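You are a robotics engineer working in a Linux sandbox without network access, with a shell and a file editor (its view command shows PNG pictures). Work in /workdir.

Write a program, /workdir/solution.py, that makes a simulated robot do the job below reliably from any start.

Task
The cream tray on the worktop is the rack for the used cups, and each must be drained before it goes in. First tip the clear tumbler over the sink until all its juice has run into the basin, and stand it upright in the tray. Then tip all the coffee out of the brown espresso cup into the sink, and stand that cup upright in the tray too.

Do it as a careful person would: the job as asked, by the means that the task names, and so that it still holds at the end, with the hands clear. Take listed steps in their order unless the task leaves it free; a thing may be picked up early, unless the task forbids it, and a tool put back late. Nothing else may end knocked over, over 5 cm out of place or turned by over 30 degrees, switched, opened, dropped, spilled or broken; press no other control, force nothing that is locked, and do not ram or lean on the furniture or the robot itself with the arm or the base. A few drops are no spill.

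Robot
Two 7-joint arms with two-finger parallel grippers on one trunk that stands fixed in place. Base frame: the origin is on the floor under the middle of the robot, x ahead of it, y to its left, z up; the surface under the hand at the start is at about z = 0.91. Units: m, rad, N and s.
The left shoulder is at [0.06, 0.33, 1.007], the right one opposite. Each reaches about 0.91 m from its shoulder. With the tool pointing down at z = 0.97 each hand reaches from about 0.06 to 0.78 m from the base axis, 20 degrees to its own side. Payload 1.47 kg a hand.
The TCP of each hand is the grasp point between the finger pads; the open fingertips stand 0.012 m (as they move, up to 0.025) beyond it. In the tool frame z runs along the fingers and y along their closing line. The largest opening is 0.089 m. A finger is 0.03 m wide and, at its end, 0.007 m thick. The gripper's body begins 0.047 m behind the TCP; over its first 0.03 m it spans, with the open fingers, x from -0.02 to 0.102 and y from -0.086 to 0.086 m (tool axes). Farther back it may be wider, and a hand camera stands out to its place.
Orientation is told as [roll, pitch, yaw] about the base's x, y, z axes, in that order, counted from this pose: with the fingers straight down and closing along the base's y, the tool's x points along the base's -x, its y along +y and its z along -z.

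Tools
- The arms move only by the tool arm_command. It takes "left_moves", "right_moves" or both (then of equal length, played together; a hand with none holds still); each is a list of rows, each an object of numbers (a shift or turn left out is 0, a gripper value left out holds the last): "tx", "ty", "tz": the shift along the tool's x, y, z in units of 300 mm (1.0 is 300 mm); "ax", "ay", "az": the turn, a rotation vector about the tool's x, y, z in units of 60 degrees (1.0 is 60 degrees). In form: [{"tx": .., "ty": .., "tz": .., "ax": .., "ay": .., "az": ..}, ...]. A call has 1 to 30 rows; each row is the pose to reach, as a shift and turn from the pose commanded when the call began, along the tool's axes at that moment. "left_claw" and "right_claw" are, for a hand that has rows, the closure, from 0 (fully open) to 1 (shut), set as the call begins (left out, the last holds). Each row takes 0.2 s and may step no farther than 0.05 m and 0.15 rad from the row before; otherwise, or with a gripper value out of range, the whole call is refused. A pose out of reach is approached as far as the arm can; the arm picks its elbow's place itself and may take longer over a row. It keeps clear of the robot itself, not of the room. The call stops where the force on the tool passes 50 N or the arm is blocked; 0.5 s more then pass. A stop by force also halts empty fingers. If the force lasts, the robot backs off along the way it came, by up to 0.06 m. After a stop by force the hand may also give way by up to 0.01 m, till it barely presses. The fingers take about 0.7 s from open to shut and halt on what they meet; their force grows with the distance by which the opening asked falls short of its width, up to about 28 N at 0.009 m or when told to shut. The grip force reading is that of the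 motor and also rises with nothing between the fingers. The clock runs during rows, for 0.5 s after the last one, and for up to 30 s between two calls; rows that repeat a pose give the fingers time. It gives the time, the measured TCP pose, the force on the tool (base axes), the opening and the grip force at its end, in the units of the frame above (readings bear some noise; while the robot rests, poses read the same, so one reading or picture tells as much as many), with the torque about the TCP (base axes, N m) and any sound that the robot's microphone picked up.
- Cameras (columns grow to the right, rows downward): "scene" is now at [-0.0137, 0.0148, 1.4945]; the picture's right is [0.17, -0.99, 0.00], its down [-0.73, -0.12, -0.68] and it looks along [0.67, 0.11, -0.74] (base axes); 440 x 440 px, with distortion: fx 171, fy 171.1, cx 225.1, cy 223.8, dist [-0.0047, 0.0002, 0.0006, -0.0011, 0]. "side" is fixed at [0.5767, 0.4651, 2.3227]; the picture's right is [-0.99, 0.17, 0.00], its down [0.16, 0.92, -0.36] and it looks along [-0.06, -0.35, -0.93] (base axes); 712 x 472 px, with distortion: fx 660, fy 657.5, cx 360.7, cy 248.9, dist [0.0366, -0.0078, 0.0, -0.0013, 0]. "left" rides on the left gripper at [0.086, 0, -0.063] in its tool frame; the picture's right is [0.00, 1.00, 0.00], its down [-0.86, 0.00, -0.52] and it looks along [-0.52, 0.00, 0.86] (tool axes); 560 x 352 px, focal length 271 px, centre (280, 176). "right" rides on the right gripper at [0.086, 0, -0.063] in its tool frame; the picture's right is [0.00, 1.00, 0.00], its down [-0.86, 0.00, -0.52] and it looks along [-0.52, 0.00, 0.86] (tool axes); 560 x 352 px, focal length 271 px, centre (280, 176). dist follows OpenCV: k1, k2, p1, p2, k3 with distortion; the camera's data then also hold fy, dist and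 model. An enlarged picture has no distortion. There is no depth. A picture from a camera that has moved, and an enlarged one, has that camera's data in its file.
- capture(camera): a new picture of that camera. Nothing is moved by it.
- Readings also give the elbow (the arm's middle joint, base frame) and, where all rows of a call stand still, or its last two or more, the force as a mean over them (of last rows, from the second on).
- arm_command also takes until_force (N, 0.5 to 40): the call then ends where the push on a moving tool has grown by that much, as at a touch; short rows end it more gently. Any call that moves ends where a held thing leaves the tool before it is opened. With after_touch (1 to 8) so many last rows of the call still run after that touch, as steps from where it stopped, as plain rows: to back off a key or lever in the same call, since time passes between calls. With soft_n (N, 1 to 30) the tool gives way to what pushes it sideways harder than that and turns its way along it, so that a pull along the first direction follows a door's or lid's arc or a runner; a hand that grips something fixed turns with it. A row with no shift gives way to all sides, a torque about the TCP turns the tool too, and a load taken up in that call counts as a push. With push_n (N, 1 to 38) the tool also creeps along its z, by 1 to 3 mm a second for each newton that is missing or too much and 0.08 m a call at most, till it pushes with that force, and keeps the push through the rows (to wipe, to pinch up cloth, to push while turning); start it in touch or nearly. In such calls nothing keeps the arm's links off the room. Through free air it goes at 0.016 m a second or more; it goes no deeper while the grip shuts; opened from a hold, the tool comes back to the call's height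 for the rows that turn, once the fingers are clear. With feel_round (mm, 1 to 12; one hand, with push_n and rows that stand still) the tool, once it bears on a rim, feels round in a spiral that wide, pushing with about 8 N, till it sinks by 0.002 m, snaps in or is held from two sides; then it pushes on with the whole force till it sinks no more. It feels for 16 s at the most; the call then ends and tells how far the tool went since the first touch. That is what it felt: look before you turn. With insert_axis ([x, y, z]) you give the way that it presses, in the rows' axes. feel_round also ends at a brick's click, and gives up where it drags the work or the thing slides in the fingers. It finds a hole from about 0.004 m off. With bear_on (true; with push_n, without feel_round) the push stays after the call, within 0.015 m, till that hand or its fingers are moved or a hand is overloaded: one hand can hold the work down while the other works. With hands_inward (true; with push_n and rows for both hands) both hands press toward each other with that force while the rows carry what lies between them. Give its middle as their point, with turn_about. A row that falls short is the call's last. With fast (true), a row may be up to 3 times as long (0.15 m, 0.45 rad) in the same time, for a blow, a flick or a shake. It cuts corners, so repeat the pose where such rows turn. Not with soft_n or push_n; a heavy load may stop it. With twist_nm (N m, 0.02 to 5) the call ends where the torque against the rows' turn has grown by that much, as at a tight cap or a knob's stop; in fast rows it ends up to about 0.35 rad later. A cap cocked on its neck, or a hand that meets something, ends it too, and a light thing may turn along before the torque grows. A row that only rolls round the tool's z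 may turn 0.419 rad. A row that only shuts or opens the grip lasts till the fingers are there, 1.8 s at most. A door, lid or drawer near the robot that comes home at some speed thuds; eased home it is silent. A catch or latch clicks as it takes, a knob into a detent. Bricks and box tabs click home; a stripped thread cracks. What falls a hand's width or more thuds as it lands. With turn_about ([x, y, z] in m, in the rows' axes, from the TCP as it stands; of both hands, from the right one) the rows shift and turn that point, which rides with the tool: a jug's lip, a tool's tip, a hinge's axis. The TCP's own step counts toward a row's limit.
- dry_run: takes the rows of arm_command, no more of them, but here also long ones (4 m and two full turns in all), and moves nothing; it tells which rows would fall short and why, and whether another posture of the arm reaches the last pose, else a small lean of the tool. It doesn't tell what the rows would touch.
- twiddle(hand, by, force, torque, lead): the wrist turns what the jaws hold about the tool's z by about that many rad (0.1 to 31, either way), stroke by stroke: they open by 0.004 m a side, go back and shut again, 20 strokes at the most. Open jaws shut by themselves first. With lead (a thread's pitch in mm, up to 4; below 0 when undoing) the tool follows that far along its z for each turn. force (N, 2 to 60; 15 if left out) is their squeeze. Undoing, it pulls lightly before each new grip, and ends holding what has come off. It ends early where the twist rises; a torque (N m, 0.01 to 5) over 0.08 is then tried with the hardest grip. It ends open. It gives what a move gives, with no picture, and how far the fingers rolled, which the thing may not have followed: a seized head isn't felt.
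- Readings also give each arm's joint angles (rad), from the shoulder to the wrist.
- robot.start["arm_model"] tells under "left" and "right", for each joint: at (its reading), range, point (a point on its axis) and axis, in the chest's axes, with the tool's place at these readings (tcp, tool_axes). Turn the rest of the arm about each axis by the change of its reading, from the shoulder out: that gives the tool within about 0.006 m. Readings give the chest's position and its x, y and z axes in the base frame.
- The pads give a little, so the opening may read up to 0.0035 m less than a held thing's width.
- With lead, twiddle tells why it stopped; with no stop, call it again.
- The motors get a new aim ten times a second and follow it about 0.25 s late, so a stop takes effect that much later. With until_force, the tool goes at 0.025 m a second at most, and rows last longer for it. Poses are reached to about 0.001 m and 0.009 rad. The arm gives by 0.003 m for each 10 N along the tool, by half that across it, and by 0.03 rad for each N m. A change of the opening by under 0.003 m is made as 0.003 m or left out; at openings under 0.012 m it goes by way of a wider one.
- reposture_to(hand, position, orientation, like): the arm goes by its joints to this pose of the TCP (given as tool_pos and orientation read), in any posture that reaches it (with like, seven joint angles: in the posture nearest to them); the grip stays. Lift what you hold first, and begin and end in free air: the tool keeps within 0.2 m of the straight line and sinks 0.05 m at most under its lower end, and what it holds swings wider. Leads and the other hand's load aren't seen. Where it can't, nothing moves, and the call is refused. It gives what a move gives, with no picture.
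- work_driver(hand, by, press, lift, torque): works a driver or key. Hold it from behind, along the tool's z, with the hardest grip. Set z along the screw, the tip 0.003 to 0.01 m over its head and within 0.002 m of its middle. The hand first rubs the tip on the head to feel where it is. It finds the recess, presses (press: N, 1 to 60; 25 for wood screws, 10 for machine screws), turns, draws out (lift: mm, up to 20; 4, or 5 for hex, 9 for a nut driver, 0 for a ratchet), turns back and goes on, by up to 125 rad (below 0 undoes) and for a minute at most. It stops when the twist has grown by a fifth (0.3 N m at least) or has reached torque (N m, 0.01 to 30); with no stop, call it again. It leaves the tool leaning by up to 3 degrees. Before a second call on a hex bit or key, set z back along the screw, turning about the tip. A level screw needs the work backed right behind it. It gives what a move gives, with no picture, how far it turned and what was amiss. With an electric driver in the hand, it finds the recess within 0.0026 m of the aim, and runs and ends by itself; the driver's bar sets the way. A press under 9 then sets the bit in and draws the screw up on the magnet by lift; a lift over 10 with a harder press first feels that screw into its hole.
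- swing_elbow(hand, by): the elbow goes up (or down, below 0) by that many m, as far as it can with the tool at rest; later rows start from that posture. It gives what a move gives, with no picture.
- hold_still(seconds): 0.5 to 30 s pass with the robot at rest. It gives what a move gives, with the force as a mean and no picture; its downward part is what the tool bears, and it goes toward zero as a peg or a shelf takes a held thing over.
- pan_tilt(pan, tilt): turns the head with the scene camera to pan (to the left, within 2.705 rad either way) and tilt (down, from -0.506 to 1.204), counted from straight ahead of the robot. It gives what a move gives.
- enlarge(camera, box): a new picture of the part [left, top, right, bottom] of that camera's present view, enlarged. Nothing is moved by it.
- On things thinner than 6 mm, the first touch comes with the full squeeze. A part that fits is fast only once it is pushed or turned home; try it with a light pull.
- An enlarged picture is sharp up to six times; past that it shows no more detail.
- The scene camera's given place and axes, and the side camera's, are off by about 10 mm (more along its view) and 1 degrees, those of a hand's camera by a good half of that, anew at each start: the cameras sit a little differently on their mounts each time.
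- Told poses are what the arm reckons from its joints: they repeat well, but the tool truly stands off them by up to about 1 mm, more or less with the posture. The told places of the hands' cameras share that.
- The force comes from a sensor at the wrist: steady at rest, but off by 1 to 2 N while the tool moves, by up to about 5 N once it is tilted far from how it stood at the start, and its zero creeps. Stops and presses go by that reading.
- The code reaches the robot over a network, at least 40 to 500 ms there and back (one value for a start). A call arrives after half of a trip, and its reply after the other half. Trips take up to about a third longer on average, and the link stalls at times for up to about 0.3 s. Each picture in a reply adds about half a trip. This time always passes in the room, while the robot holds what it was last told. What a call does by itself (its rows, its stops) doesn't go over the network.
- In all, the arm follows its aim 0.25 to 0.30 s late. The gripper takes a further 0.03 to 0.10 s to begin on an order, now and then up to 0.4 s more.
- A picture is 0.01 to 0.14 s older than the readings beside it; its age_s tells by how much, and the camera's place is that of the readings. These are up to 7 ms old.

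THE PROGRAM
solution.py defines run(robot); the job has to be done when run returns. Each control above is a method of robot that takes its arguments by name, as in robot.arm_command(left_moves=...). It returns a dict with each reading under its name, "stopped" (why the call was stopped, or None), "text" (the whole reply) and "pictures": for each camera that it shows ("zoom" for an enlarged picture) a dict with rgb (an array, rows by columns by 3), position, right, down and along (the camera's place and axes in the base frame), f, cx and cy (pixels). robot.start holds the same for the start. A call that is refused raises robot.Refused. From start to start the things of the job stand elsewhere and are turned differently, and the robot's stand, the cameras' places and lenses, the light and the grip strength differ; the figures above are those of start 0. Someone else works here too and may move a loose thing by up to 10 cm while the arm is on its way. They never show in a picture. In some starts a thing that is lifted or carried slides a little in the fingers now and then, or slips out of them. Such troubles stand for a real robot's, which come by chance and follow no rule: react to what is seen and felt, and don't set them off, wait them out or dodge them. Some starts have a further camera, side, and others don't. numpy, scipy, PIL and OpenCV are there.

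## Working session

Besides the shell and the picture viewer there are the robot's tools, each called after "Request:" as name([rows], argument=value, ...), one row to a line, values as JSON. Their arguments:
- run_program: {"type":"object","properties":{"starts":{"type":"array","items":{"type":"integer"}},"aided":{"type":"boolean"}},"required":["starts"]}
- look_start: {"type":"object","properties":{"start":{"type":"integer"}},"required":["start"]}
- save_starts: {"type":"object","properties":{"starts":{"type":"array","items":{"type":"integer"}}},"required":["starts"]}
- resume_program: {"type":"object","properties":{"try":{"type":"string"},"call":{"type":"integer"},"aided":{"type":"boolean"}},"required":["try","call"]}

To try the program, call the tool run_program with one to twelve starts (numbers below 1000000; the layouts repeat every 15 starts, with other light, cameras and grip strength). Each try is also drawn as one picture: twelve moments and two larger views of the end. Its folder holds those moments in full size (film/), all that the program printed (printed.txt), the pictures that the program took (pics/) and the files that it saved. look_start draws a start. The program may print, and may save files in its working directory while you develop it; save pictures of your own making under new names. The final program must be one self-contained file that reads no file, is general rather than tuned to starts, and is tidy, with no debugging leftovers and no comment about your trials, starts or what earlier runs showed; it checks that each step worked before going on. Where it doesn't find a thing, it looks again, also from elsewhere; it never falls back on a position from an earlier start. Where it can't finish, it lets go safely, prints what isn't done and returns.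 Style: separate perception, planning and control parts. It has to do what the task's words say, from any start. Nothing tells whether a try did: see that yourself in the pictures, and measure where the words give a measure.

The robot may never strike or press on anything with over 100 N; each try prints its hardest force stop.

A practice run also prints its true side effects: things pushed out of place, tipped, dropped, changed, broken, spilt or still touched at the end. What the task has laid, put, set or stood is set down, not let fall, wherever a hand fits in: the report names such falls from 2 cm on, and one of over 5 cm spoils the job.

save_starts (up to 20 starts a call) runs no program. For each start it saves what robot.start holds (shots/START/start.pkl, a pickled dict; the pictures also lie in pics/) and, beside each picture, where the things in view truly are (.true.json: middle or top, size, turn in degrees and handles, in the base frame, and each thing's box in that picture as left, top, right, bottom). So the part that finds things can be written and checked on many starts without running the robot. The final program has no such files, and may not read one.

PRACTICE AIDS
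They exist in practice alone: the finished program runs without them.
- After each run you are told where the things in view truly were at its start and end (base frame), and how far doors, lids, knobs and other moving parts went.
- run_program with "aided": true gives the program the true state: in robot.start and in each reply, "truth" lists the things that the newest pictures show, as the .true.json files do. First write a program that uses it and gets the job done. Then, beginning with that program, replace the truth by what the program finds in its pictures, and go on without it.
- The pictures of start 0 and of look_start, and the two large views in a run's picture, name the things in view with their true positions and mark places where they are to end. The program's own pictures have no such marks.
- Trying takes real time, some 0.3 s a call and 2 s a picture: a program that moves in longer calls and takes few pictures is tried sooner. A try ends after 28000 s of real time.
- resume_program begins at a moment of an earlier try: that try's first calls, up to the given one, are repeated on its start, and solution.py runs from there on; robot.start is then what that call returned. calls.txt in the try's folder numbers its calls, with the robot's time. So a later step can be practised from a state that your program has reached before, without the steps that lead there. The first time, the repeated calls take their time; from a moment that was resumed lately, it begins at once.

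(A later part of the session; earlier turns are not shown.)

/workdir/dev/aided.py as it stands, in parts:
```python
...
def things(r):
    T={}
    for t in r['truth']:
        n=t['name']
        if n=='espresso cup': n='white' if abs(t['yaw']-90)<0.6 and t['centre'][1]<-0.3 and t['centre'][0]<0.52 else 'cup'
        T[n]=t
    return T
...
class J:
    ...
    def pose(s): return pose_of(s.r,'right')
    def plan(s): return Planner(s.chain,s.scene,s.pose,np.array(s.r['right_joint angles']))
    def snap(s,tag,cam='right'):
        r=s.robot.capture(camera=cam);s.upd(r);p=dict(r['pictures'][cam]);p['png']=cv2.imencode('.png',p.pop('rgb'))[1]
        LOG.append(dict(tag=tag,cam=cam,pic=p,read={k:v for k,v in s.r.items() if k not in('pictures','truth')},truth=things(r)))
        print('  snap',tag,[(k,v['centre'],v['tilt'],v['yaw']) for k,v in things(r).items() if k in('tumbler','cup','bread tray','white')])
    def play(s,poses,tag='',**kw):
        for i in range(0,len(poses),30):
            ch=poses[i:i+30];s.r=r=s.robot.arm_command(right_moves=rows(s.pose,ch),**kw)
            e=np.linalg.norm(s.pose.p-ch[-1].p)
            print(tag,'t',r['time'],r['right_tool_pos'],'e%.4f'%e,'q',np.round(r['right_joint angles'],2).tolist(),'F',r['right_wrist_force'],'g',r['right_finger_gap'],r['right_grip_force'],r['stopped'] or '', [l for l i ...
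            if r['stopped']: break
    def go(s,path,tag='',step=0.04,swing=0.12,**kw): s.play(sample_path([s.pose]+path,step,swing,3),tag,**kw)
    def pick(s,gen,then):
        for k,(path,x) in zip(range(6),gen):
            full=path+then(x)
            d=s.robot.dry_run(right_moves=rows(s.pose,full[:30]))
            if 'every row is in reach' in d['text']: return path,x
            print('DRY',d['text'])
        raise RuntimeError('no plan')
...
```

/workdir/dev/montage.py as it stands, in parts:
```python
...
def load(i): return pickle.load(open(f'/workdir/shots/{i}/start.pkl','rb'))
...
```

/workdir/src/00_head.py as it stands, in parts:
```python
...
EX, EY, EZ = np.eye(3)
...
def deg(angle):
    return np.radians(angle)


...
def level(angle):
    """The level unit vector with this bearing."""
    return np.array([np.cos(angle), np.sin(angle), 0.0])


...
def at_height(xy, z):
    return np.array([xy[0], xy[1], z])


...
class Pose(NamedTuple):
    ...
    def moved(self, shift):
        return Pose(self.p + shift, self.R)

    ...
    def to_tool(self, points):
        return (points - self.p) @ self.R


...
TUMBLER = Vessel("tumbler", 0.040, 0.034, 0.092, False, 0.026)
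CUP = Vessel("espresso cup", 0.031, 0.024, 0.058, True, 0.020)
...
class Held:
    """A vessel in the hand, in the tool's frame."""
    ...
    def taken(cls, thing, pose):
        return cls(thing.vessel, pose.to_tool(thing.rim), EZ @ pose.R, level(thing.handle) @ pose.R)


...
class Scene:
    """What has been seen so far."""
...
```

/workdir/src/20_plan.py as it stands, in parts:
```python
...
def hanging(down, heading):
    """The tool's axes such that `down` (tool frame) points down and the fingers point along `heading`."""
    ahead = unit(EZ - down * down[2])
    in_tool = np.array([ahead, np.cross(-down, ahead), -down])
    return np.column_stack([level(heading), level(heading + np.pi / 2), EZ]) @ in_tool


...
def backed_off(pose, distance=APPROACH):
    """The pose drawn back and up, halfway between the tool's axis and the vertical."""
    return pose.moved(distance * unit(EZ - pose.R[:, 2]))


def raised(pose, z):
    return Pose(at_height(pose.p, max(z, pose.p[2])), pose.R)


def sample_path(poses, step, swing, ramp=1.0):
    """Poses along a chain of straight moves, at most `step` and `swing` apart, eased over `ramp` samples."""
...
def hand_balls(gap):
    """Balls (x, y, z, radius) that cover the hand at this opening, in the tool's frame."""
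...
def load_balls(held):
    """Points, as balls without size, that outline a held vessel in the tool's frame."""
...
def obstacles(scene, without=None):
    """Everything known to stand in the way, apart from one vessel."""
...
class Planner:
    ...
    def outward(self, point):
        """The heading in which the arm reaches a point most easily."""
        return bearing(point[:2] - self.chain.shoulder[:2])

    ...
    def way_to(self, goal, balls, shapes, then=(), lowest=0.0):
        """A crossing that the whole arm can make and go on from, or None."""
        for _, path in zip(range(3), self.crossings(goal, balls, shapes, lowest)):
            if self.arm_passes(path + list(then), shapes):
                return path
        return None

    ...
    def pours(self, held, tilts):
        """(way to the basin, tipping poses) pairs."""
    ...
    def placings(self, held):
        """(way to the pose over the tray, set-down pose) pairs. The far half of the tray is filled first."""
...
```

```bash
cd /workdir && cat src/20_plan.py
```

```text
# ======================================================================================
# Planning
# ======================================================================================

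APPROACH = 0.075            # the length of the last straight move onto a vessel
FULL_TILT = deg(112)
LIP_ANGLE = deg(35)         # of the pouring lip from the closing line: the stream just misses the
                            # lower finger, and the vessel's weight hardly twists it between the pads
STREAM_THROW = 0.045        # how far past the lip the stream may come down
BASIN_MARGINS = (0.10, 0.08)
JOINT_MARGIN = 0.08
ARM_CLEARANCE = 0.015


def hanging(down, heading):
    """The tool's axes such that `down` (tool frame) points down and the fingers point along `heading`."""
    ahead = unit(EZ - down * down[2])
    in_tool = np.array([ahead, np.cross(-down, ahead), -down])
    return np.column_stack([level(heading), level(heading + np.pi / 2), EZ]) @ in_tool


def leaning(heading, pitch):
    """The tool's axes with the fingers `pitch` off the vertical and the camera on top."""
    return hanging(np.array([-np.sin(pitch), 0.0, np.cos(pitch)]), heading)


def backed_off(pose, distance=APPROACH):
    """The pose drawn back and up, halfway between the tool's axis and the vertical."""
    return pose.moved(distance * unit(EZ - pose.R[:, 2]))


def raised(pose, z):
    return Pose(at_height(pose.p, max(z, pose.p[2])), pose.R)


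def sample_path(poses, step, swing, ramp=1.0):
    """Poses along a chain of straight moves, at most `step` and `swing` apart, eased over `ramp` samples."""
    legs = [(a, b.p - a.p, turn_vector(a.R.T @ b.R)) for a, b in zip(poses, poses[1:])]
    lengths = np.array([max(np.linalg.norm(shift) / step, np.linalg.norm(twist) / swing, 1e-6)
                        for _, shift, twist in legs])
    ends = np.cumsum(lengths)
    count = max(1, int(ends[-1]))
    while True:
        index = np.arange(count)
        speeds = np.minimum(1.0, np.minimum(index + 1, count - index) / ramp)
        if speeds.sum() >= ends[-1]:
            break
        count += 1
    samples = []
    for done in np.cumsum(speeds) / speeds.sum() * ends[-1]:
        leg = min(np.searchsorted(ends, done), len(legs) - 1)
        start, shift, twist = legs[leg]
        part = 1 - (ends[leg] - done) / lengths[leg]
        samples.append(Pose(start.p + part * shift, start.R @ turn(part * twist)))
    return samples


def hand_balls(gap):
    """Balls (x, y, z, radius) that cover the hand at this opening, in the tool's frame."""
    tip = np.interp(gap, [0.0, 0.06, OPEN_GAP], [0.025, 0.020, 0.012])
    pad = gap / 2
    finger = [(x, pad + 0.004, tip - 0.004, 0.004) for x in (-0.011, 0.0, 0.011)]
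    finger += [(x, pad + 0.008, tip - back, 0.008) for x in (-0.007, 0.007) for back in (0.016, 0.028, 0.04, 0.052)]
    finger += [(0.0, y, z, 0.013) for y, z in np.linspace((pad + 0.012, tip - 0.058), (0.074, tip - 0.082), 3)]
    finger += [(0.0, 0.06, -0.09, 0.014)]
    body = [(x, y, -0.057, 0.01) for x in (-0.01, 0.0, 0.01) for y in np.linspace(-0.042, 0.042, 9)]
    body += [(0.0, y, -0.085, 0.029) for y in (-0.026, 0.0, 0.026)]
    body += [(0.0, y, -0.12, 0.036) for y in (-0.018, 0.018)]
    body += [(0.0, 0.0, -0.155, 0.047), (0.0, 0.0, -0.195, 0.05), (0.0, 0.0, -0.247, 0.058)]
    fittings = [(0.098, 0.0, -0.082, 0.03), (0.062, 0.0, -0.105, 0.014),
                (-0.046, 0.0, -0.095, 0.02), (-0.046, 0.0, -0.115, 0.02)]
    return np.array(finger + [(x, -y, z, r) for x, y, z, r in finger] + body + fittings)


def load_balls(held):
    """Points, as balls without size, that outline a held vessel in the tool's frame."""
    vessel = held.vessel
    points = [circle(held.foot + part * vessel.height * held.axis, held.axis,
                     np.interp(part, [0, 1], [vessel.foot_radius, vessel.rim_radius]), round_angles(12))
              for part in (0.0, 0.5, 1.0)]
    if vessel.has_handle:
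        points.append([held.rim - drop * held.axis + HANDLE_REACH * held.handle for drop in (0.01, 0.025, 0.04)])
    points = np.vstack(points)
    return np.column_stack([points, np.zeros(len(points))])


def handle_block(thing):
    return Block(thing.foot + 0.04 * level(thing.handle) + 0.031 * EZ, thing.handle, np.array([0.011, 0.005, 0.02]))


def vessel_shapes(thing):
    body = Post(thing.foot[:2], thing.vessel.rim_radius, thing.rim[2] - WORKTOP)
    return [body, handle_block(thing)] if thing.vessel.has_handle else [body]


def tray_walls(tray):
    walls = []
    for axis, side in product((0, 1), (-1, 1)):
        middle, half = np.zeros(2), tray.half.copy()
        middle[axis], half[axis] = side * (tray.half[axis] - TRAY_WALL / 2), TRAY_WALL / 2
        walls.append(Block(at_height(tray.to_base(middle), WORKTOP), tray.yaw, at_height(half, TRAY_HEIGHT + 0.003)))
    return walls


def fixtures(basin):
    """The tap, the wall and the wall cupboard, which are built in around the basin."""
    spans = [((0.03, 0.25), (-0.02, 0.02), (0.22, 0.39)),       # the spout
             ((0.20, 0.27), (-0.09, 0.03), (0.0, 0.30)),        # its column and lever
             ((0.30, 0.60), (-2.0, 2.0), (0.0, 2.0)),           # the wall
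             ((-0.04, 0.40), (-2.0, -0.38), (0.49, 2.0))]       # the cupboard
    return [Block(at_height(basin.to_base(span.mean(axis=1)[:2]), WORKTOP + span[2].mean()),
                  basin.yaw, np.ptp(span, axis=1) / 2) for span in np.array(spans)]


def obstacles(scene, without=None):
    """Everything known to stand in the way, apart from one vessel."""
    shapes = list(scene.clutter.values())
    if scene.basin is not None:
        shapes += fixtures(scene.basin)
    if scene.tray is not None:
        shapes += tray_walls(scene.tray)
    for vessel, thing in scene.vessels.items():
        if vessel is not without:
            shapes += vessel_shapes(thing)
    return shapes


def balls_along(poses, balls):
    return np.array([np.column_stack([pose.to_base(balls[:, :3]), balls[:, 3]]) for pose in poses])


def clearance(balls, shapes):
    return min([np.min(shape.distance(balls[..., :3]) - balls[..., 3]) for shape in shapes], default=1.0)


def headroom(balls):
    return np.min(balls[..., 2] - balls[..., 3]) - WORKTOP


class Chain:
    """The arm's kinematics. Like the robot, it follows a path with the least joint motion."""

    def __init__(self, model, chest):
        self.zero = np.array(model["at"])
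        self.range = np.array(model["range"])
        self.points = chest.to_base(np.array(model["point"]))
        self.axes = np.array([unit(axis) for axis in np.array(model["axis"]) @ chest.R.T])
        self.tool = Pose(chest.to_base(np.array(model["tcp"])), chest.R @ np.array(model["tool_axes"]).T)
        self.shoulder = self.points[0]

    def forward(self, joints):
        """The tool's pose, and a point on each joint's axis with that axis."""
        R, shift = np.eye(3), np.zeros(3)
        points, axes = np.empty((7, 3)), np.empty((7, 3))
        for i, angle in enumerate(joints - self.zero):
            points[i], axes[i] = R @ self.points[i] + shift, R @ self.axes[i]
            R = R @ turn(angle * self.axes[i])
            shift = points[i] - R @ self.points[i]
        return Pose(R @ self.tool.p + shift, R @ self.tool.R), points, axes

    def follow(self, joints, poses):
        """Balls that cover the forearm and wrist along a path, or None if the arm cannot follow it."""
        balls = []
        for goal in poses:
            for _ in range(8):
                pose, points, axes = self.forward(joints)
                error = np.r_[goal.p - pose.p, turn_vector(goal.R @ pose.R.T)]
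                if np.linalg.norm(error) < 0.002:
                    break
                jacobian = np.vstack([np.cross(axes, pose.p - points).T, axes.T])
                joints = joints + jacobian.T @ np.linalg.solve(jacobian @ jacobian.T + 1e-4 * np.eye(6), error)
            else:
                return None
            if np.min([joints - self.range[:, 0], self.range[:, 1] - joints]) < JOINT_MARGIN:
                return None
            # The forearm bows out to one side, along the axis of the wrist's bend.
            elbow, wrist, bow = points[3], points[5], -axes[5]
            balls.append([(*(elbow + part * (wrist - elbow) + aside * bow), radius) for part, aside, radius in (
                (1.0, 0.0, 0.055), (1.0, 0.05, 0.052), (1.0, 0.09, 0.048), (0.85, 0.1, 0.045), (0.7, 0.1, 0.045),
                (0.55, 0.1, 0.045), (0.4, 0.06, 0.05), (0.2, 0.02, 0.055), (0.0, 0.0, 0.07))])
        return np.array(balls)


class Planner:
    """Proposes paths from the arm's present state, best first. A path is a list of tool poses."""

    def __init__(self, chain, scene, pose, joints):
        self.chain, self.scene, self.pose, self.joints = chain, scene, pose, joints

    def outward(self, point):
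        """The heading in which the arm reaches a point most easily."""
        return bearing(point[:2] - self.chain.shoulder[:2])

    def arm_passes(self, path, shapes):
        balls = self.chain.follow(self.joints, sample_path([self.pose] + path, 0.04, 0.2))
        return balls is not None and min(clearance(balls, shapes), headroom(balls)) >= ARM_CLEARANCE

    def crossings(self, goal, balls, shapes, lowest=0.0):
        """Ways to a pose: up, across and down again, the lower ones first."""
        ends = min(clearance(balls_along([self.pose, goal], balls), shapes), 0.03)
        floor = max(goal.p[2], lowest)
        for z, near in product(floor + np.arange(0.0, 0.2, 0.03), (False, True)):
            if z < self.pose.p[2] < z + 0.03 or self.pose.p[2] <= z:
                path = [raised(self.pose, z), raised(goal, z), goal]
            else:
                path = [raised(goal, z), goal]
            if near:
                before, after = ([self.pose] + path)[-3:-1]
                middle = sample_path([before, after], 0.01, 0.01)
                middle = middle[len(middle) // 2]
                path.insert(-2, middle.moved(-0.12 * level(self.outward(middle.p))))
            swept = balls_along(sample_path([self.pose] + path, 0.015, 0.1), balls)
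            if clearance(swept, shapes) >= 0.8 * ends - 0.002:
                yield path

    def way_to(self, goal, balls, shapes, then=(), lowest=0.0):
        """A crossing that the whole arm can make and go on from, or None."""
        for _, path in zip(range(3), self.crossings(goal, balls, shapes, lowest)):
            if self.arm_passes(path + list(then), shapes):
                return path
        return None

    def grasps(self, thing):
        """(way to the pose before the vessel, grasp pose) pairs."""
        vessel = thing.vessel
        others = obstacles(self.scene, without=vessel)
        own = vessel_shapes(thing)
        opened, shut = hand_balls(OPEN_GAP), hand_balls(2 * vessel.rim_radius - 0.003)
        palm = opened[opened[:, 2] < -0.05]
        outward = self.outward(thing.foot)
        rated = []
        for aside, pitch, higher in product(deg(np.arange(-100, 101, 5)), deg([45, 38, 30]), (0.0, 0.004, 0.008)):
            heading = outward + aside
            centre = thing.rim - (vessel.grip_depth - higher) * EZ - 0.004 * level(heading)
            grasp = Pose(centre, leaning(heading, pitch))
            if min(clearance(balls_along([grasp], palm), own[:1]), headroom(balls_along([grasp], shut))) < 0.003:
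                continue
            stroke = [backed_off(grasp, back) for back in (0.0, 0.015, 0.035, APPROACH)]
            swept = np.vstack([balls_along(stroke, opened), balls_along([grasp], shut)])
            around, own_handle = clearance(swept, others), clearance(swept, own[1:])
            if min(around, own_handle) > 0.002:
                cost = (abs(aside) / deg(60)) ** 2 + (deg(45) - pitch) / deg(12) + higher / 0.008
                cost += max(0.0, 0.025 - around) / 0.004 + max(0.0, 0.01 - own_handle) / 0.002
                rated.append((cost, grasp))
        for _, grasp in sorted(rated, key=lambda entry: entry[0])[:80]:
            path = self.way_to(backed_off(grasp), opened, others + own, then=[grasp, grasp.moved(0.08 * EZ)])
            if path is not None:
                yield path, grasp

    def tipping(self, held, heading, side, margin, rise, tilts):
        """The poses that tip a held vessel by these angles with its lip over the basin."""
        basin, vessel = self.scene.basin, held.vessel
        away = unit(np.cross(held.axis, EY))
        spout = side * np.cos(LIP_ANGLE) * np.cross(held.axis, away) + np.sin(LIP_ANGLE) * away
        lip = held.rim + vessel.rim_radius * spout

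        def axes(tilt):
            return hanging(np.sin(tilt) * spout - np.cos(tilt) * held.axis, heading)

        throw = STREAM_THROW * basin.to_local(basin.centre + unit((axes(np.pi / 2) @ held.axis)[:2]))
        room = basin.half - margin
        spot = basin.to_base(np.clip(basin.to_local(self.chain.shoulder[:2]),
                                     -room - np.minimum(throw, 0), room - np.maximum(throw, 0)))
        low = WORKTOP + 0.035 - held.foot @ held.axis
        return [Pose(at_height(spot - (axes(tilt) @ lip)[:2],
                               low + rise * np.interp(tilt, [deg(45), FULL_TILT], [0, 1]) ** 1.2), axes(tilt))
                for tilt in tilts]

    def pours(self, held, tilts):
        """(way to the basin, tipping poses) pairs."""
        shapes = obstacles(self.scene, without=held.vessel)
        balls = np.vstack([hand_balls(2 * held.vessel.rim_radius), load_balls(held)])
        outward = self.outward(self.scene.basin.centre)
        for rise, margin, aside, side in product(np.arange(0.09, 0.23, 0.03), BASIN_MARGINS, deg([0, -15, 15]), (1, -1)):
            poses = self.tipping(held, outward + aside, side, margin, rise, tilts)
            swept = balls_along(poses, balls)
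            if clearance(swept, shapes) > 0.03 and headroom(swept) > 0.02:
                path = self.way_to(poses[0], balls, shapes, then=poses[1:], lowest=poses[0].p[2])
                if path is not None:
                    yield path, poses

    def set_down_pose(self, held, spot, heading):
        R = hanging(-held.axis, heading)
        return Pose(at_height(spot, TRAY_FLOOR) - R @ held.foot, R)

    def hover(self, pose):
        """The pose over a place in the tray, with the vessel clear of the tray's walls."""
        return pose.moved((TRAY_HEIGHT + 0.015) * EZ)

    def placings(self, held):
        """(way to the pose over the tray, set-down pose) pairs. The far half of the tray is filled first."""
        tray, vessel = self.scene.tray, held.vessel
        shapes = obstacles(self.scene, without=vessel)
        opened, load = hand_balls(OPEN_GAP), load_balls(held)
        loaded = np.vstack([hand_balls(2 * vessel.rim_radius), load])
        racked = [thing for other, thing in self.scene.vessels.items()
                  if other is not vessel and tray.margin(thing.foot[:2]) > 0]
        far = np.sign(tray.to_local(tray.centre + level(self.outward(tray.centre))[:2])[0]) or 1.0
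        wanted = -np.sign(tray.to_local(racked[0].foot[:2])[0]) if racked else far
        rated = []
        for along, across, aside in product(np.arange(-0.09, 0.091, 0.015), (0.0, -0.02, 0.02),
                                            deg(np.arange(-60, 61, 10))):
            if not racked and abs(along) < 0.04:
                continue
            spot = tray.to_base(np.array([along, across]))
            pose = self.set_down_pose(held, spot, self.outward(spot) + aside)
            swept = np.vstack([balls_along([backed_off(pose, back) for back in (0.0, 0.025, 0.05, APPROACH)],
                                           opened).reshape(-1, 4),
                               balls_along([pose, pose.moved(0.025 * EZ), self.hover(pose)], loaded).reshape(-1, 4)])
            around = clearance(swept, shapes)
            if around > 0.004:
                cost = (abs(aside) / deg(45)) ** 2 + abs(along - 0.06 * wanted) / 0.04 + abs(across) / 0.03
                rated.append((cost + max(0.0, 0.025 - around) / 0.004, pose))
        for _, pose in sorted(rated, key=lambda entry: entry[0])[:60]:
            path = self.way_to(self.hover(pose), loaded, shapes, then=[pose, backed_off(pose)])
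            if path is not None:
                yield path, pose
```

```bash
cd /workdir && cat dev/aided.py && cat dev/base.py dev/vis.py dev/montage.py dev/mp.py
```

```text
import pickle
LOG=[]
def things(r):
    T={}
    for t in r['truth']:
        n=t['name']
        if n=='espresso cup': n='white' if abs(t['yaw']-90)<0.6 and t['centre'][1]<-0.3 and t['centre'][0]<0.52 else 'cup'
        T[n]=t
    return T
def pose_of(r,h): return Pose(np.array(r[h+'_tool_pos']),Rotation.from_euler('xyz',r[h+'_orientation']).as_matrix()@TOOL_AT_REST)
def rows(a,poses):
    return [dict(zip(('tx','ty','tz','ax','ay','az'),map(float,[*(a.to_tool(p.p)/0.3),*(turn_vector(a.R.T@p.R)/deg(60))]))) for p in poses]
class J:
    def __init__(s,robot):
        s.robot=robot;s.r=robot.start;s.scene=Scene();s.T={}
        s.chain=Chain(s.r['arm_model']['right'],Pose(np.array(s.r['chest position']),np.array(s.r['chest axes']).T))
        s.upd(robot.start)
    def upd(s,r):
        T=things(r);s.T.update(T);sc=s.scene
        if 'sink bowl' in T:
            sk=np.array(T['sink bowl']['centre'][:2]);sc.basin=Rectangle(sk,0.,BASIN_HALF)
            sc.clutter.update({'kettle':Post(sk+[0.037,-0.835],0.1,0.25),'soap':Post(sk+[0.207,-0.35],0.05,0.18)})
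        if 'bread tray' in T: sc.tray=Rectangle(np.array(T['bread tray']['centre'][:2]),deg(T['bread tray']['yaw']),TRAY_HALF)
        if 'tumbler' in T: sc.vessels[TUMBLER]=Standing(TUMBLER,np.array(T['tumbler']['centre'])-0.046*EZ)
        if 'cup' in T:
            y=deg(T['cup']['yaw']);sc.vessels[CUP]=Standing(CUP,np.array(T['cup']['centre'])-0.029*EZ-0.01*level(y),y)
        if 'white' in T: sc.clutter['white']=Post(np.array(T['white']['centre'][:2])-[0,.01],0.051,0.06)
    @property
    def pose(s): return pose_of(s.r,'right')
    def plan(s): return Planner(s.chain,s.scene,s.pose,np.array(s.r['right_joint angles']))
    def snap(s,tag,cam='right'):
        r=s.robot.capture(camera=cam);s.upd(r);p=dict(r['pictures'][cam]);p['png']=cv2.imencode('.png',p.pop('rgb'))[1]
        LOG.append(dict(tag=tag,cam=cam,pic=p,read={k:v for k,v in s.r.items() if k not in('pictures','truth')},truth=things(r)))
        print('  snap',tag,[(k,v['centre'],v['tilt'],v['yaw']) for k,v in things(r).items() if k in('tumbler','cup','bread tray','white')])
    def play(s,poses,tag='',**kw):
        for i in range(0,len(poses),30):
            ch=poses[i:i+30];s.r=r=s.robot.arm_command(right_moves=rows(s.pose,ch),**kw)
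            e=np.linalg.norm(s.pose.p-ch[-1].p)
            print(tag,'t',r['time'],r['right_tool_pos'],'e%.4f'%e,'q',np.round(r['right_joint angles'],2).tolist(),'F',r['right_wrist_force'],'g',r['right_finger_gap'],r['right_grip_force'],r['stopped'] or '', [l for l in r['text'].split('\n') if 'sound' in l or 'heard' in l] or '')
            if r['stopped']: break
    def go(s,path,tag='',step=0.04,swing=0.12,**kw): s.play(sample_path([s.pose]+path,step,swing,3),tag,**kw)
    def pick(s,gen,then):
        for k,(path,x) in zip(range(6),gen):
            full=path+then(x)
            d=s.robot.dry_run(right_moves=rows(s.pose,full[:30]))
            if 'every row is in reach' in d['text']: return path,x
            print('DRY',d['text'])
        raise RuntimeError('no plan')
    def run(s):
        lp=pose_of(s.r,'left');rp=s.pose
        front=Pose(np.array([0.38,-0.22,1.24]),leaning(0,deg(35)))
        L=sample_path([lp,Pose(np.array([0.27,0.52,1.27]),lp.R)],0.04,0.12,3)
        R=sample_path([rp,Pose(front.p,rp.R)],0.04,0.12,3);n=max(len(L),len(R));L+=L[-1:]*(n-len(L));R+=R[-1:]*(n-len(R))
        s.r=s.robot.arm_command(left_moves=rows(lp,L),right_moves=rows(rp,R));s.snap('left','left');s.snap('s0')
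        s.go([Pose(front.p,rp.R@turn(EZ*np.pi/2)),Pose(front.p,rp.R@turn(EZ*3.1))],'flip',swing=0.3)
        s.go([front]);s.snap('front')
        s.go([Pose(np.array([0.50,-0.22,1.21]),leaning(0,deg(46)))]);s.snap('back')
        for v in (TUMBLER,CUP):
          for attempt in range(3):
            if v is CUP or attempt: s.go([raised(s.pose,1.12),Pose(np.array([0.42,-0.15,1.2]),leaning(0,deg(38)))]);s.snap('front2')
            for k in range(3):
                th=s.scene.vessels[v]
                path,g=s.pick(s.plan().grasps(th),lambda g:[g]);s.go(path,'pre');s.snap('pre_'+v.name)
                if np.linalg.norm(th.foot-s.scene.vessels[v].foot)<0.002: break
                print('MOVED')
            s.go([g],'at',step=0.02);s.snap('at_'+v.name)
            s.play([s.pose]*4,'shut',right_claw=1);s.snap('shut_'+v.name)
            held=Held.taken(th,s.pose);s.go([s.pose.moved(0.03*EZ)],'lift',step=0.015);s.snap('lift_'+v.name)
            if s.r['right_finger_gap']<0.04 or s.r['stopped']: print('LOST');s.play([s.pose]*4,'open',right_claw=0);continue
            tilts=np.r_[np.arange(0,42,6),np.arange(42,112.1,3.5)];tilts=deg(tilts)
            path,ps=s.pick(s.plan().pours(held,tilts),lambda ps:ps[2::3]);s.go(path,'carry',step=0.03);s.snap('over_'+v.name)
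            if s.r['right_finger_gap']<0.04 or s.r['stopped']: print('LOST');s.snap('lost','scene');s.play([s.pose]*4,'open',right_claw=0);continue
            s.play(ps[1:],'tip');s.snap('tipped_'+v.name);s.snap('tipped_'+v.name,'left');s.play([s.pose]*5,'hold')
            s.go(ps[::-1][1:],'untip');s.snap('drained_'+v.name)
            tr=s.scene.tray;h=s.plan().outward(tr.centre);look=Pose(at_height(tr.centre,1.14)-0.15*level(h),hanging(-held.axis,h))
            path=s.plan().way_to(look,np.vstack([hand_balls(0.08),load_balls(held)]),obstacles(s.scene,v));s.go(path,'look',step=0.035);s.snap('look_'+v.name)
            if s.r['right_finger_gap']<0.04 or s.r['stopped']: print('LOST');s.snap('lost','scene');s.play([s.pose]*4,'open',right_claw=0);continue
            path,p=s.pick(s.plan().placings(held),lambda p:[p]);s.go(path,'hover',step=0.03);s.snap('hover_'+v.name)
            s.go([p.moved(0.02*EZ)],'near',step=0.015)
            s.play(sample_path([s.pose,p.moved(-0.01*EZ)],0.002,0.1),'touch',until_force=3);print('expected',p.p);s.snap('down_'+v.name)
            s.play([s.pose]*4,'open',right_claw=0);s.go([backed_off(s.pose)],'off',step=0.02);s.snap('put_'+v.name);break
        s.go([raised(s.pose,1.15),Pose(np.array([0.50,-0.22,1.21]),leaning(0,deg(46)))]);s.snap('end')
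def run(robot):
    try: J(robot).run()
    finally: pickle.dump(LOG,open('log.pkl','wb'))
import numpy as np, pickle, time
from scipy.spatial.transform import Rotation as Rot
R0=np.diag([-1.,1,-1])
def pose_of(r,h):
    return np.array(r[h+'_tool_pos'],float), Rot.from_euler('xyz',r[h+'_orientation']).as_matrix()@R0
def toolR(heading,pitch):
    """camera on top; heading about z, pitch from vertical"""
    return Rot.from_euler('z',heading).as_matrix()@Rot.from_euler('y',-pitch).as_matrix()@np.diag([1.,-1,-1])
def fk(m,q,chest=np.array([0,0,1.007])):
    R=np.eye(3);t=np.zeros(3);pts=[];ax=[]
    for p,a,q0,qi in zip(m['point'],m['axis'],m['at'],q):
        p=np.array(p);a=np.array(a);a=a/np.linalg.norm(a)
        pts.append(R@p+t+chest);ax.append(R@a)
        Ri=Rot.from_rotvec(a*(qi-q0)).as_matrix()
        t=t+R@(p-Ri@p);R=R@Ri
    return R@np.array(m['tcp'])+t+chest,R@np.array(m['tool_axes']).T,np.array(pts),np.array(ax)
class Arm:
    def __init__(s,robot,h):
        s.robot=robot;s.h=h;s.p,s.R=pose_of(robot.start,h);s.last=robot.start
    def rows(s,poses):
        out=[]
        for p,R in poses:
            t=s.R.T@(p-s.p)/0.3; a=Rot.from_matrix(s.R.T@R).as_rotvec()/np.radians(60)
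            out.append(dict(zip(('tx','ty','tz','ax','ay','az'),map(float,[*t,*a]))))
        return out
    def line(s,p,R,step=0.04,rstep=0.13):
        p=np.array(p,float);rv=Rot.from_matrix(s.R.T@R).as_rotvec()
        n=max(1,int(np.ceil(max(np.linalg.norm(p-s.p)/step,np.linalg.norm(rv)/rstep))))
        return [(s.p+(p-s.p)*k/n,s.R@Rot.from_rotvec(rv*k/n).as_matrix()) for k in range(1,n+1)]
    def follow(s,poses,n=20,**kw):
        if 'claw' in kw: kw[s.h+'_claw']=kw.pop('claw')
        for i in range(0,len(poses),n):
            ch=poses[i:i+n]
            r=s.robot.arm_command(**{s.h+'_moves':s.rows(ch)},**kw); s.last=r
            p,R=pose_of(r,s.h)
            e=np.linalg.norm(p-ch[-1][0]); er=np.linalg.norm(Rot.from_matrix(R.T@ch[-1][1]).as_rotvec())
            print(s.h,'t',r['time'],'p',p,'err %.4f %.3f'%(e,er),'q',r[s.h+'_joint angles'],'F',r[s.h+'_wrist_force'],'gap',r[s.h+'_finger_gap'],r[s.h+'_grip_force'],'stop',r['stopped'])
            if r['stopped'] or e>0.005 or er>0.03:
                print(r['text']); s.p,s.R=p,R; return r
            s.p,s.R=ch[-1]
        return r
    def go(s,p,R=None,step=0.04,rstep=0.13,**kw):
        return s.follow(s.line(p,s.R if R is None else R,step,rstep),**kw)
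    def claw(s,c,n=5): return s.follow([(s.p,s.R)]*n,claw=c)
    def repost(s,p,R,like=None):
        o=Rot.from_matrix(R@R0).as_euler('xyz')
        kw={} if like is None else {'like':list(map(float,like))}
        r=s.robot.reposture_to(hand=s.h,position=list(map(float,p)),orientation=list(map(float,o)),**kw)
        print(r['text']); s.last=r; s.p,s.R=pose_of(r,s.h); return r
import sys;sys.path.insert(0,'/workdir/dev')
from base import *;from montage import *
import json,glob
def proj(c,P):
    d=np.asarray(P,float)-c['position'];z=d@c['along'];x=d@c['right']/z;y=d@c['down']/z
    if 'dist' in c:
        k1,k2,p1,p2,k3=c['dist'];r2=x*x+y*y;s=1+k1*r2+k2*r2**2+k3*r2**3
        x,y=x*s+2*p1*x*y+p2*(r2+2*x*x),y*s+p1*(r2+2*y*y)+2*p2*x*y
    return np.stack([c['cx']+c['f']*x,c['cy']+c.get('fy',c['f'])*y],-1)
def ray(c,u,v):
    d=c['along']+c['right']*(u-c['cx'])/c['f']+c['down']*(v-c['cy'])/c.get('fy',c['f']);return d/np.linalg.norm(d)
def topview(c,z,x0,x1,y0,y1,res=0.001,grid=0.05):
    xs=np.arange(x1,x0,-res);ys=np.arange(y1,y0,-res)
    X,Y=np.meshgrid(xs,ys,indexing='ij');uv=proj(c,np.stack([X,Y,np.full_like(X,z)],-1)).astype(np.float32)-0.5
    im=cv2.remap(c['rgb'],uv[...,0],uv[...,1],cv2.INTER_CUBIC)
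    if grid:
        for x in np.arange(np.ceil(x0/grid)*grid,x1,grid):
            r=int(round((x1-x)/res)); im[min(r,len(im)-1),::3]=(0,255,255); cv2.putText(im,'%.2f'%x,(0,r),0,0.4,(255,0,0),1)
        for y in np.arange(np.ceil(y0/grid)*grid,y1,grid):
            r=int(round((y1-y)/res)); im[::3,min(r,im.shape[1]-1)]=(0,255,255); cv2.putText(im,'%.2f'%y,(r,12),0,0.4,(255,0,0),1)
    return im
def truth(i):
    T={}
    for f in sorted(glob.glob(f'/workdir/shots/{i}/pics/*.true.json')):
        for t in json.load(open(f))['things']:
            n=t['name']
            if n=='espresso cup': n='white' if t['yaw']==90 and t['centre'][1]<-0.3 else 'cup'
            T[n]=t
    return T
import pickle,numpy as np,cv2,sys
def load(i): return pickle.load(open(f'/workdir/shots/{i}/start.pkl','rb'))
def mont(ims,cols,w=None):
    if w: ims=[cv2.resize(i,(w,int(i.shape[0]*w/i.shape[1])),interpolation=cv2.INTER_AREA if w<i.shape[1] else cv2.INTER_CUBIC) for i in ims]
    h=max(i.shape[0] for i in ims); W=max(i.shape[1] for i in ims)
    rows=(len(ims)+cols-1)//cols
    o=np.zeros((rows*h,cols*W,3),np.uint8)
    for k,i in enumerate(ims):
        r,c=divmod(k,cols); o[r*h:r*h+i.shape[0],c*W:c*W+i.shape[1]]=i
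    return o
def save(p,im): cv2.imwrite(p,np.ascontiguousarray(im[...,::-1]))
def lab(im,t):
    im=np.ascontiguousarray(im).copy(); cv2.putText(im,str(t),(5,20),0,0.6,(255,255,0),2); return im
if __name__=='__main__':
    for cam,cols in (('scene',4),('right',3),('left',3),('side',3)):
        ims=[lab(load(i)['pictures'][cam]['rgb'],i) for i in range(15)]
        save(f'/workdir/view/m_{cam}.png',mont(ims,cols,w=560 if cam=='side' else None))
import sys,cv2,numpy as np,os
sys.path.insert(0,'/workdir/dev')
from montage import *
# usage: mp.py out cols width files...
out,cols,w=sys.argv[1],int(sys.argv[2]),int(sys.argv[3])
ims=[lab(cv2.imread(f)[...,::-1],os.path.basename(f)[:-4]) for f in sys.argv[4:]]
save('/workdir/view/'+out+'.png',mont(ims,cols,w or None))
```

```bash
cd /workdir && python - <<'E'
import pickle
L=pickle.load(open('runs/006_start1/log.pkl','rb'))
for e in L:
    print(e['tag'],e['cam'],e['truth'].get('tumbler'))
print(L[2]['truth'])
print(L[2]['pic'].keys())
E
cat runs/006_start1/printed.txt | cut -c1-260; ls runs/006_start1
```

```text
left left {'name': 'tumbler', 'centre': [0.48, -0.219, 0.956], 'size': [0.08, 0.078, 0.092], 'yaw': 174.0, 'tilt': 0, 'foot_top_z': [0.91, 1.002]}
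s0 right {'name': 'tumbler', 'centre': [0.48, -0.219, 0.956], 'size': [0.08, 0.078, 0.092], 'yaw': 174.0, 'tilt': 0, 'foot_top_z': [0.91, 1.002]}
front right {'name': 'tumbler', 'centre': [0.48, -0.219, 0.956], 'size': [0.08, 0.078, 0.092], 'yaw': 174.0, 'tilt': 0, 'foot_top_z': [0.91, 1.002]}
back right {'name': 'tumbler', 'centre': [0.48, -0.219, 0.956], 'size': [0.08, 0.078, 0.092], 'yaw': 174.0, 'tilt': 0, 'foot_top_z': [0.91, 1.002]}
pre_tumbler right {'name': 'tumbler', 'centre': [0.48, -0.219, 0.956], 'size': [0.08, 0.078, 0.092], 'yaw': 174.0, 'tilt': 0, 'foot_top_z': [0.91, 1.002]}
at_tumbler right {'name': 'tumbler', 'centre': [0.48, -0.219, 0.956], 'size': [0.08, 0.078, 0.092], 'yaw': 174.0, 'tilt': 0, 'foot_top_z': [0.91, 1.002]}
shut_tumbler right {'name': 'tumbler', 'centre': [0.48, -0.219, 0.956], 'size': [0.08, 0.078, 0.092], 'yaw': 173.0, 'tilt': 0, 'foot_top_z': [0.91, 1.002]}
lift_tumbler right {'name': 'tumbler', 'centre': [0.481, -0.219, 0.958], 'size': [0.08, 0.078, 0.092], 'yaw': 168.0, 'tilt': 0, 'foot_top_z': [0.911, 1.004]}
over_tumbler right {'name': 'tumbler', 'centre': [0.653, 0.189, 0.962], 'size': [0.08, 0.078, 0.092], 'yaw': -159.0, 'tilt': 2, 'foot_top_z': [0.914, 1.01]}
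{'tumbler': {'name': 'tumbler', 'centre': [0.48, -0.219, 0.956], 'size': [0.08, 0.078, 0.092], 'yaw': 174.0, 'tilt': 0, 'foot_top_z': [0.91, 1.002]}, 'sink bowl': {'name': 'sink bowl', 'centre': [0.684, 0.35, 0.752], 'size': [0.468, 0.381, 0.316], 'yaw': -90.0, 'tilt': 0, 'foot_top_z': [0.594, 0.91]}, 'bread tray': {'name': 'bread tray', 'centre': [0.654, -0.208, 0.93], 'size': [0.3, 0.18, 0.04], 'yaw': 86.0, 'tilt': 0, 'foot_top_z': [0.91, 0.95]}, 'cup': {'name': 'espresso cup', 'centre': [0.457, 0.022, 0.939], 'size': [0.082, 0.062, 0.058], 'yaw': -76.0, 'tilt': 0, 'foot_top_z': [0.91, 0.968]}, 'white': {'name': 'espresso cup', 'centre': [0.47, -0.438, 0.939], 'size': [0.082, 0.062, 0.058], 'yaw': 90.0, 'tilt': 0, 'foot_top_z': [0.91, 0.968]}, 'kettle lid': {'name': 'kettle lid', 'centre': [0.721, -0.485, 1.125], 'handles': [[0.72, -0.469, 1.148]], 'moves': 'turns', 'axis': [1.0, 0.0, 0.0], 'pivot': [0.72, -0.544, 1.125], 'now': -0.0, 'shut_open': [0.0, 82.0]}}
dict_keys(['position', 'right', 'down', 'along', 'f', 'cx', 'cy', 'age_s', 'png'])
  snap left [('tumbler', [0.48, -0.219, 0.956], 0, 174.0), ('bread tray', [0.654, -0.208, 0.93], 0, 86.0), ('cup', [0.457, 0.022, 0.939], 0, -76.0), ('white', [0.47, -0.438, 0.939], 0, 90.0)]
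  snap s0 [('tumbler', [0.48, -0.219, 0.956], 0, 174.0), ('bread tray', [0.654, -0.208, 0.93], 0, 86.0), ('cup', [0.457, 0.022, 0.939], 0, -76.0), ('white', [0.47, -0.438, 0.939], 0, 90.0)]
flip t 8.0 [0.3801, -0.2207, 1.2402] e0.0007 q [0.6, -0.3, -0.2, 1.53, -0.06, 1.91, 0.35] F [0.0, 0.0, 0.0] g 0.0889 0.0  
 t 10.5 [0.3799, -0.2202, 1.2405] e0.0005 q [0.59, -0.79, -0.03, 2.13, -0.35, 1.28, 0.56] F [-0.4, -0.1, -0.3] g 0.0889 0.0  
  snap front [('tumbler', [0.48, -0.219, 0.956], 0, 174.0), ('bread tray', [0.654, -0.208, 0.93], 0, 86.0), ('cup', [0.457, 0.022, 0.939], 0, -76.0), ('white', [0.47, -0.438, 0.939], 0, 90.0)]
 t 13.1 [0.5003, -0.2197, 1.2099] e0.0004 q [0.54, -0.59, -0.15, 2.21, -0.5, 0.81, 0.61] F [-0.5, -0.1, -0.2] g 0.0889 0.0  
  snap back [('tumbler', [0.48, -0.219, 0.956], 0, 174.0), ('bread tray', [0.654, -0.208, 0.93], 0, 86.0), ('cup', [0.457, 0.022, 0.939], 0, -76.0), ('white', [0.47, -0.438, 0.939], 0, 90.0)]
pre t 16.5 [0.448, -0.2264, 1.0451] e0.0010 q [0.56, -0.8, -0.34, 2.79, -0.61, 0.37, 0.44] F [-0.6, -0.1, -0.6] g 0.0889 0.1  
  snap pre_tumbler [('tumbler', [0.48, -0.219, 0.956], 0, 174.0), ('bread tray', [0.654, -0.208, 0.93], 0, 86.0), ('cup', [0.457, 0.022, 0.939], 0, -76.0), ('white', [0.47, -0.438, 0.939], 0, 90.0)]
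at t 19.1 [0.4762, -0.2204, 0.9755] e0.0006 q [0.4, -0.48, -0.3, 2.82, -0.71, 0.01, 0.53] F [-0.4, -0.3, -0.3] g 0.0889 0.0  
  snap at_tumbler [('tumbler', [0.48, -0.219, 0.956], 0, 174.0), ('bread tray', [0.654, -0.208, 0.93], 0, 86.0), ('cup', [0.457, 0.022, 0.939], 0, -76.0), ('white', [0.47, -0.438, 0.939], 0, 90.0)]
shut t 21.8 [0.4759, -0.2205, 0.976] e0.0006 q [0.4, -0.48, -0.3, 2.82, -0.71, 0.01, 0.53] F [-0.2, -0.2, -0.3] g 0.0775 26.6  
  snap shut_tumbler [('tumbler', [0.48, -0.219, 0.956], 0, 173.0), ('bread tray', [0.654, -0.208, 0.93], 0, 86.0), ('cup', [0.457, 0.022, 0.939], 0, -76.0), ('white', [0.47, -0.438, 0.939], 0, 90.0)]
lift t 24.9 [0.4764, -0.2202, 1.0054] e0.0008 q [0.51, -0.58, -0.36, 2.78, -0.65, 0.16, 0.47] F [-0.4, 0.0, -0.6] g 0.078 27.0  
  snap lift_tumbler [('tumbler', [0.481, -0.219, 0.958], 0, 168.0), ('bread tray', [0.654, -0.208, 0.93], 0, 86.0), ('cup', [0.457, 0.022, 0.939], 0, -76.0), ('white', [0.47, -0.438, 0.939], 0, 90.0)]
carry t 31.1 [0.6492, 0.1855, 1.0108] e0.0005 q [0.87, 0.64, -0.2, 1.38, 0.46, 0.38, -0.43] F [-0.2, 0.2, -3.0] g 0.078 26.5  
  snap over_tumbler [('tumbler', [0.653, 0.189, 0.962], 2, -159.0), ('bread tray', [0.654, -0.208, 0.93], 0, 86.0), ('cup', [0.457, 0.022, 0.939], 0, -76.0)]
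Traceback (most recent call last):
  File "solution.py", line 593, in run
    try: J(robot).run()
         ~~~~~~~~~~~~^^
  File "solution.py", line 582, in run
    s.play(ps[1:],'tip');s.snap('tipped_'+v.name);s.snap('tipped_'+v.name,'left');s.play([s.pose]*5,'hold')
    ~~~~~~^^^^^^^^^^^^^^
  File "solution.py", line 546, in play
    ch=poses[i:i+30];s.r=r=s.robot.arm_command(right_moves=rows(s.pose,ch),**kw)
                           ~~~~~~~~~~~~~~~~~~~^^^^^^^^^^^^^^^^^^^^^^^^^^^^^^^^^^
Refused: row 2 steps farther than a row can; nothing moved
calls.txt
film
film.png
log.pkl
pics
printed.txt
solution.py
```

```bash
cd /workdir && python - <<'E'
s=open('dev/aided.py').read()
a=s.index("            held=Held.taken(th,s.pose);s.go([s.pose.moved(0.03*EZ)]")
b=s.index("        s.go([raised(s.pose,1.15)")
s=s[:a]+'''            held=Held.taken(th,s.pose);g=s.pose;s.go([s.pose.moved(0.04*EZ)],'lift',step=0.015);s.snap('lift_'+v.name)
            if s.r['right_finger_gap']<0.04 or s.r['stopped']: print('LOST');s.play([s.pose]*4,'open',right_claw=0);continue
            h2=s.reheld(held)
            if np.linalg.norm(h2.rim-held.rim)>0.008:
                print('SLID');s.play(sample_path([s.pose,g],0.003,0.1),'touch',until_force=3);s.snap('back_'+v.name)
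                s.play([s.pose]*4,'open',right_claw=0);s.go([backed_off(s.pose)],'off',step=0.02);continue
            tilts=deg(np.r_[np.arange(0,42,6),np.arange(42,112.1,3.5)])
            path,ps=s.pick(s.plan().pours(held,tilts),lambda ps:ps[2::3]);s.go(path,'carry',step=0.03);s.snap('over_'+v.name);s.reheld(held)
            if s.r['right_finger_gap']<0.04 or s.r['stopped']: print('LOST');s.snap('lost','scene');s.play([s.pose]*4,'open',right_claw=0);return
            s.go(ps[1:8],'tip',swing=0.12);s.go(ps[8:],'tip',swing=0.07,step=0.02);s.snap('tipped_'+v.name);s.snap('tipped_'+v.name,'left');s.play([s.pose]*5,'hold')
            s.go(ps[::-1][1:],'untip');s.snap('drained_'+v.name);held=s.reheld(held)
            tr=s.scene.tray;h=s.plan().outward(tr.centre);look=Pose(at_height(tr.centre,1.14)-0.15*level(h),hanging(-held.axis,h))
            path=s.plan().way_to(look,np.vstack([hand_balls(0.08),load_balls(held)]),obstacles(s.scene,v));s.go(path,'look',step=0.035);s.snap('look_'+v.name);held=s.reheld(held)
            if s.r['right_finger_gap']<0.04 or s.r['stopped']: print('LOST');s.snap('lost','scene');s.play([s.pose]*4,'open',right_claw=0);return
            path,p=s.pick(s.plan().placings(held),lambda p:[p]);s.go(path,'hover',step=0.03);s.snap('hover_'+v.name);s.reheld(held)
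            s.go([p.moved(0.02*EZ)],'near',step=0.015)
            s.play(sample_path([s.pose,p.moved(-0.01*EZ)],0.002,0.1),'touch',until_force=3);print('expected',p.p);s.snap('down_'+v.name)
            s.play([s.pose]*4,'open',right_claw=0);s.go([backed_off(s.pose)],'off',step=0.02);s.snap('put_'+v.name);break
'''+s[b:]
s=s.replace("    def run(s):",'''    def reheld(s,held):
        t=s.T['tumbler' if held.vessel is TUMBLER else 'cup'];c=s.pose.to_tool(np.array(t['centre']))
        if held.vessel is CUP: c=c-0.01*(level(deg(t['yaw']))@s.pose.R)
        rim=c+held.axis*held.vessel.height/2;print('  INHAND shift',np.round((rim-held.rim)@s.pose.R.T,4),'tilt',t['tilt'])
        return replace(held,rim=rim)
    def run(s):''')
s=s.replace("""        print('  snap',tag,[(k,v['centre'],v['tilt'],v['yaw']) for k,v in things(r).items() if k in('tumbler','cup','bread tray','white')])""",
"""        for k,v in things(r).items():
            if k in s.seen and k in('bread tray','white') and np.abs(np.subtract(s.seen[k],v['centre'])).max()>0.002: print('  CHANGED',tag,k,s.seen[k],v['centre'],v['yaw'])
            s.seen[k]=v['centre']""")
s=s.replace("s.scene=Scene();s.T={}","s.scene=Scene();s.T={};s.seen={}")
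s=s.replace("""'q',np.round(r['right_joint angles'],2).tolist(),""","")
s=s.replace("if np.linalg.norm(th.foot-s.scene.vessels[v].foot)<0.002: break\n                print('MOVED')","if np.linalg.norm(th.foot-s.scene.vessels[v].foot)<0.002: break\n                print('MOVED',th.foot,s.scene.vessels[v].foot)")
open('dev/aided.py','w').write(s)
E
cat src/00_head.py src/20_plan.py dev/aided.py > solution.py; python -c "import ast;ast.parse(open('solution.py').read())"
```

```text
(no output)
```

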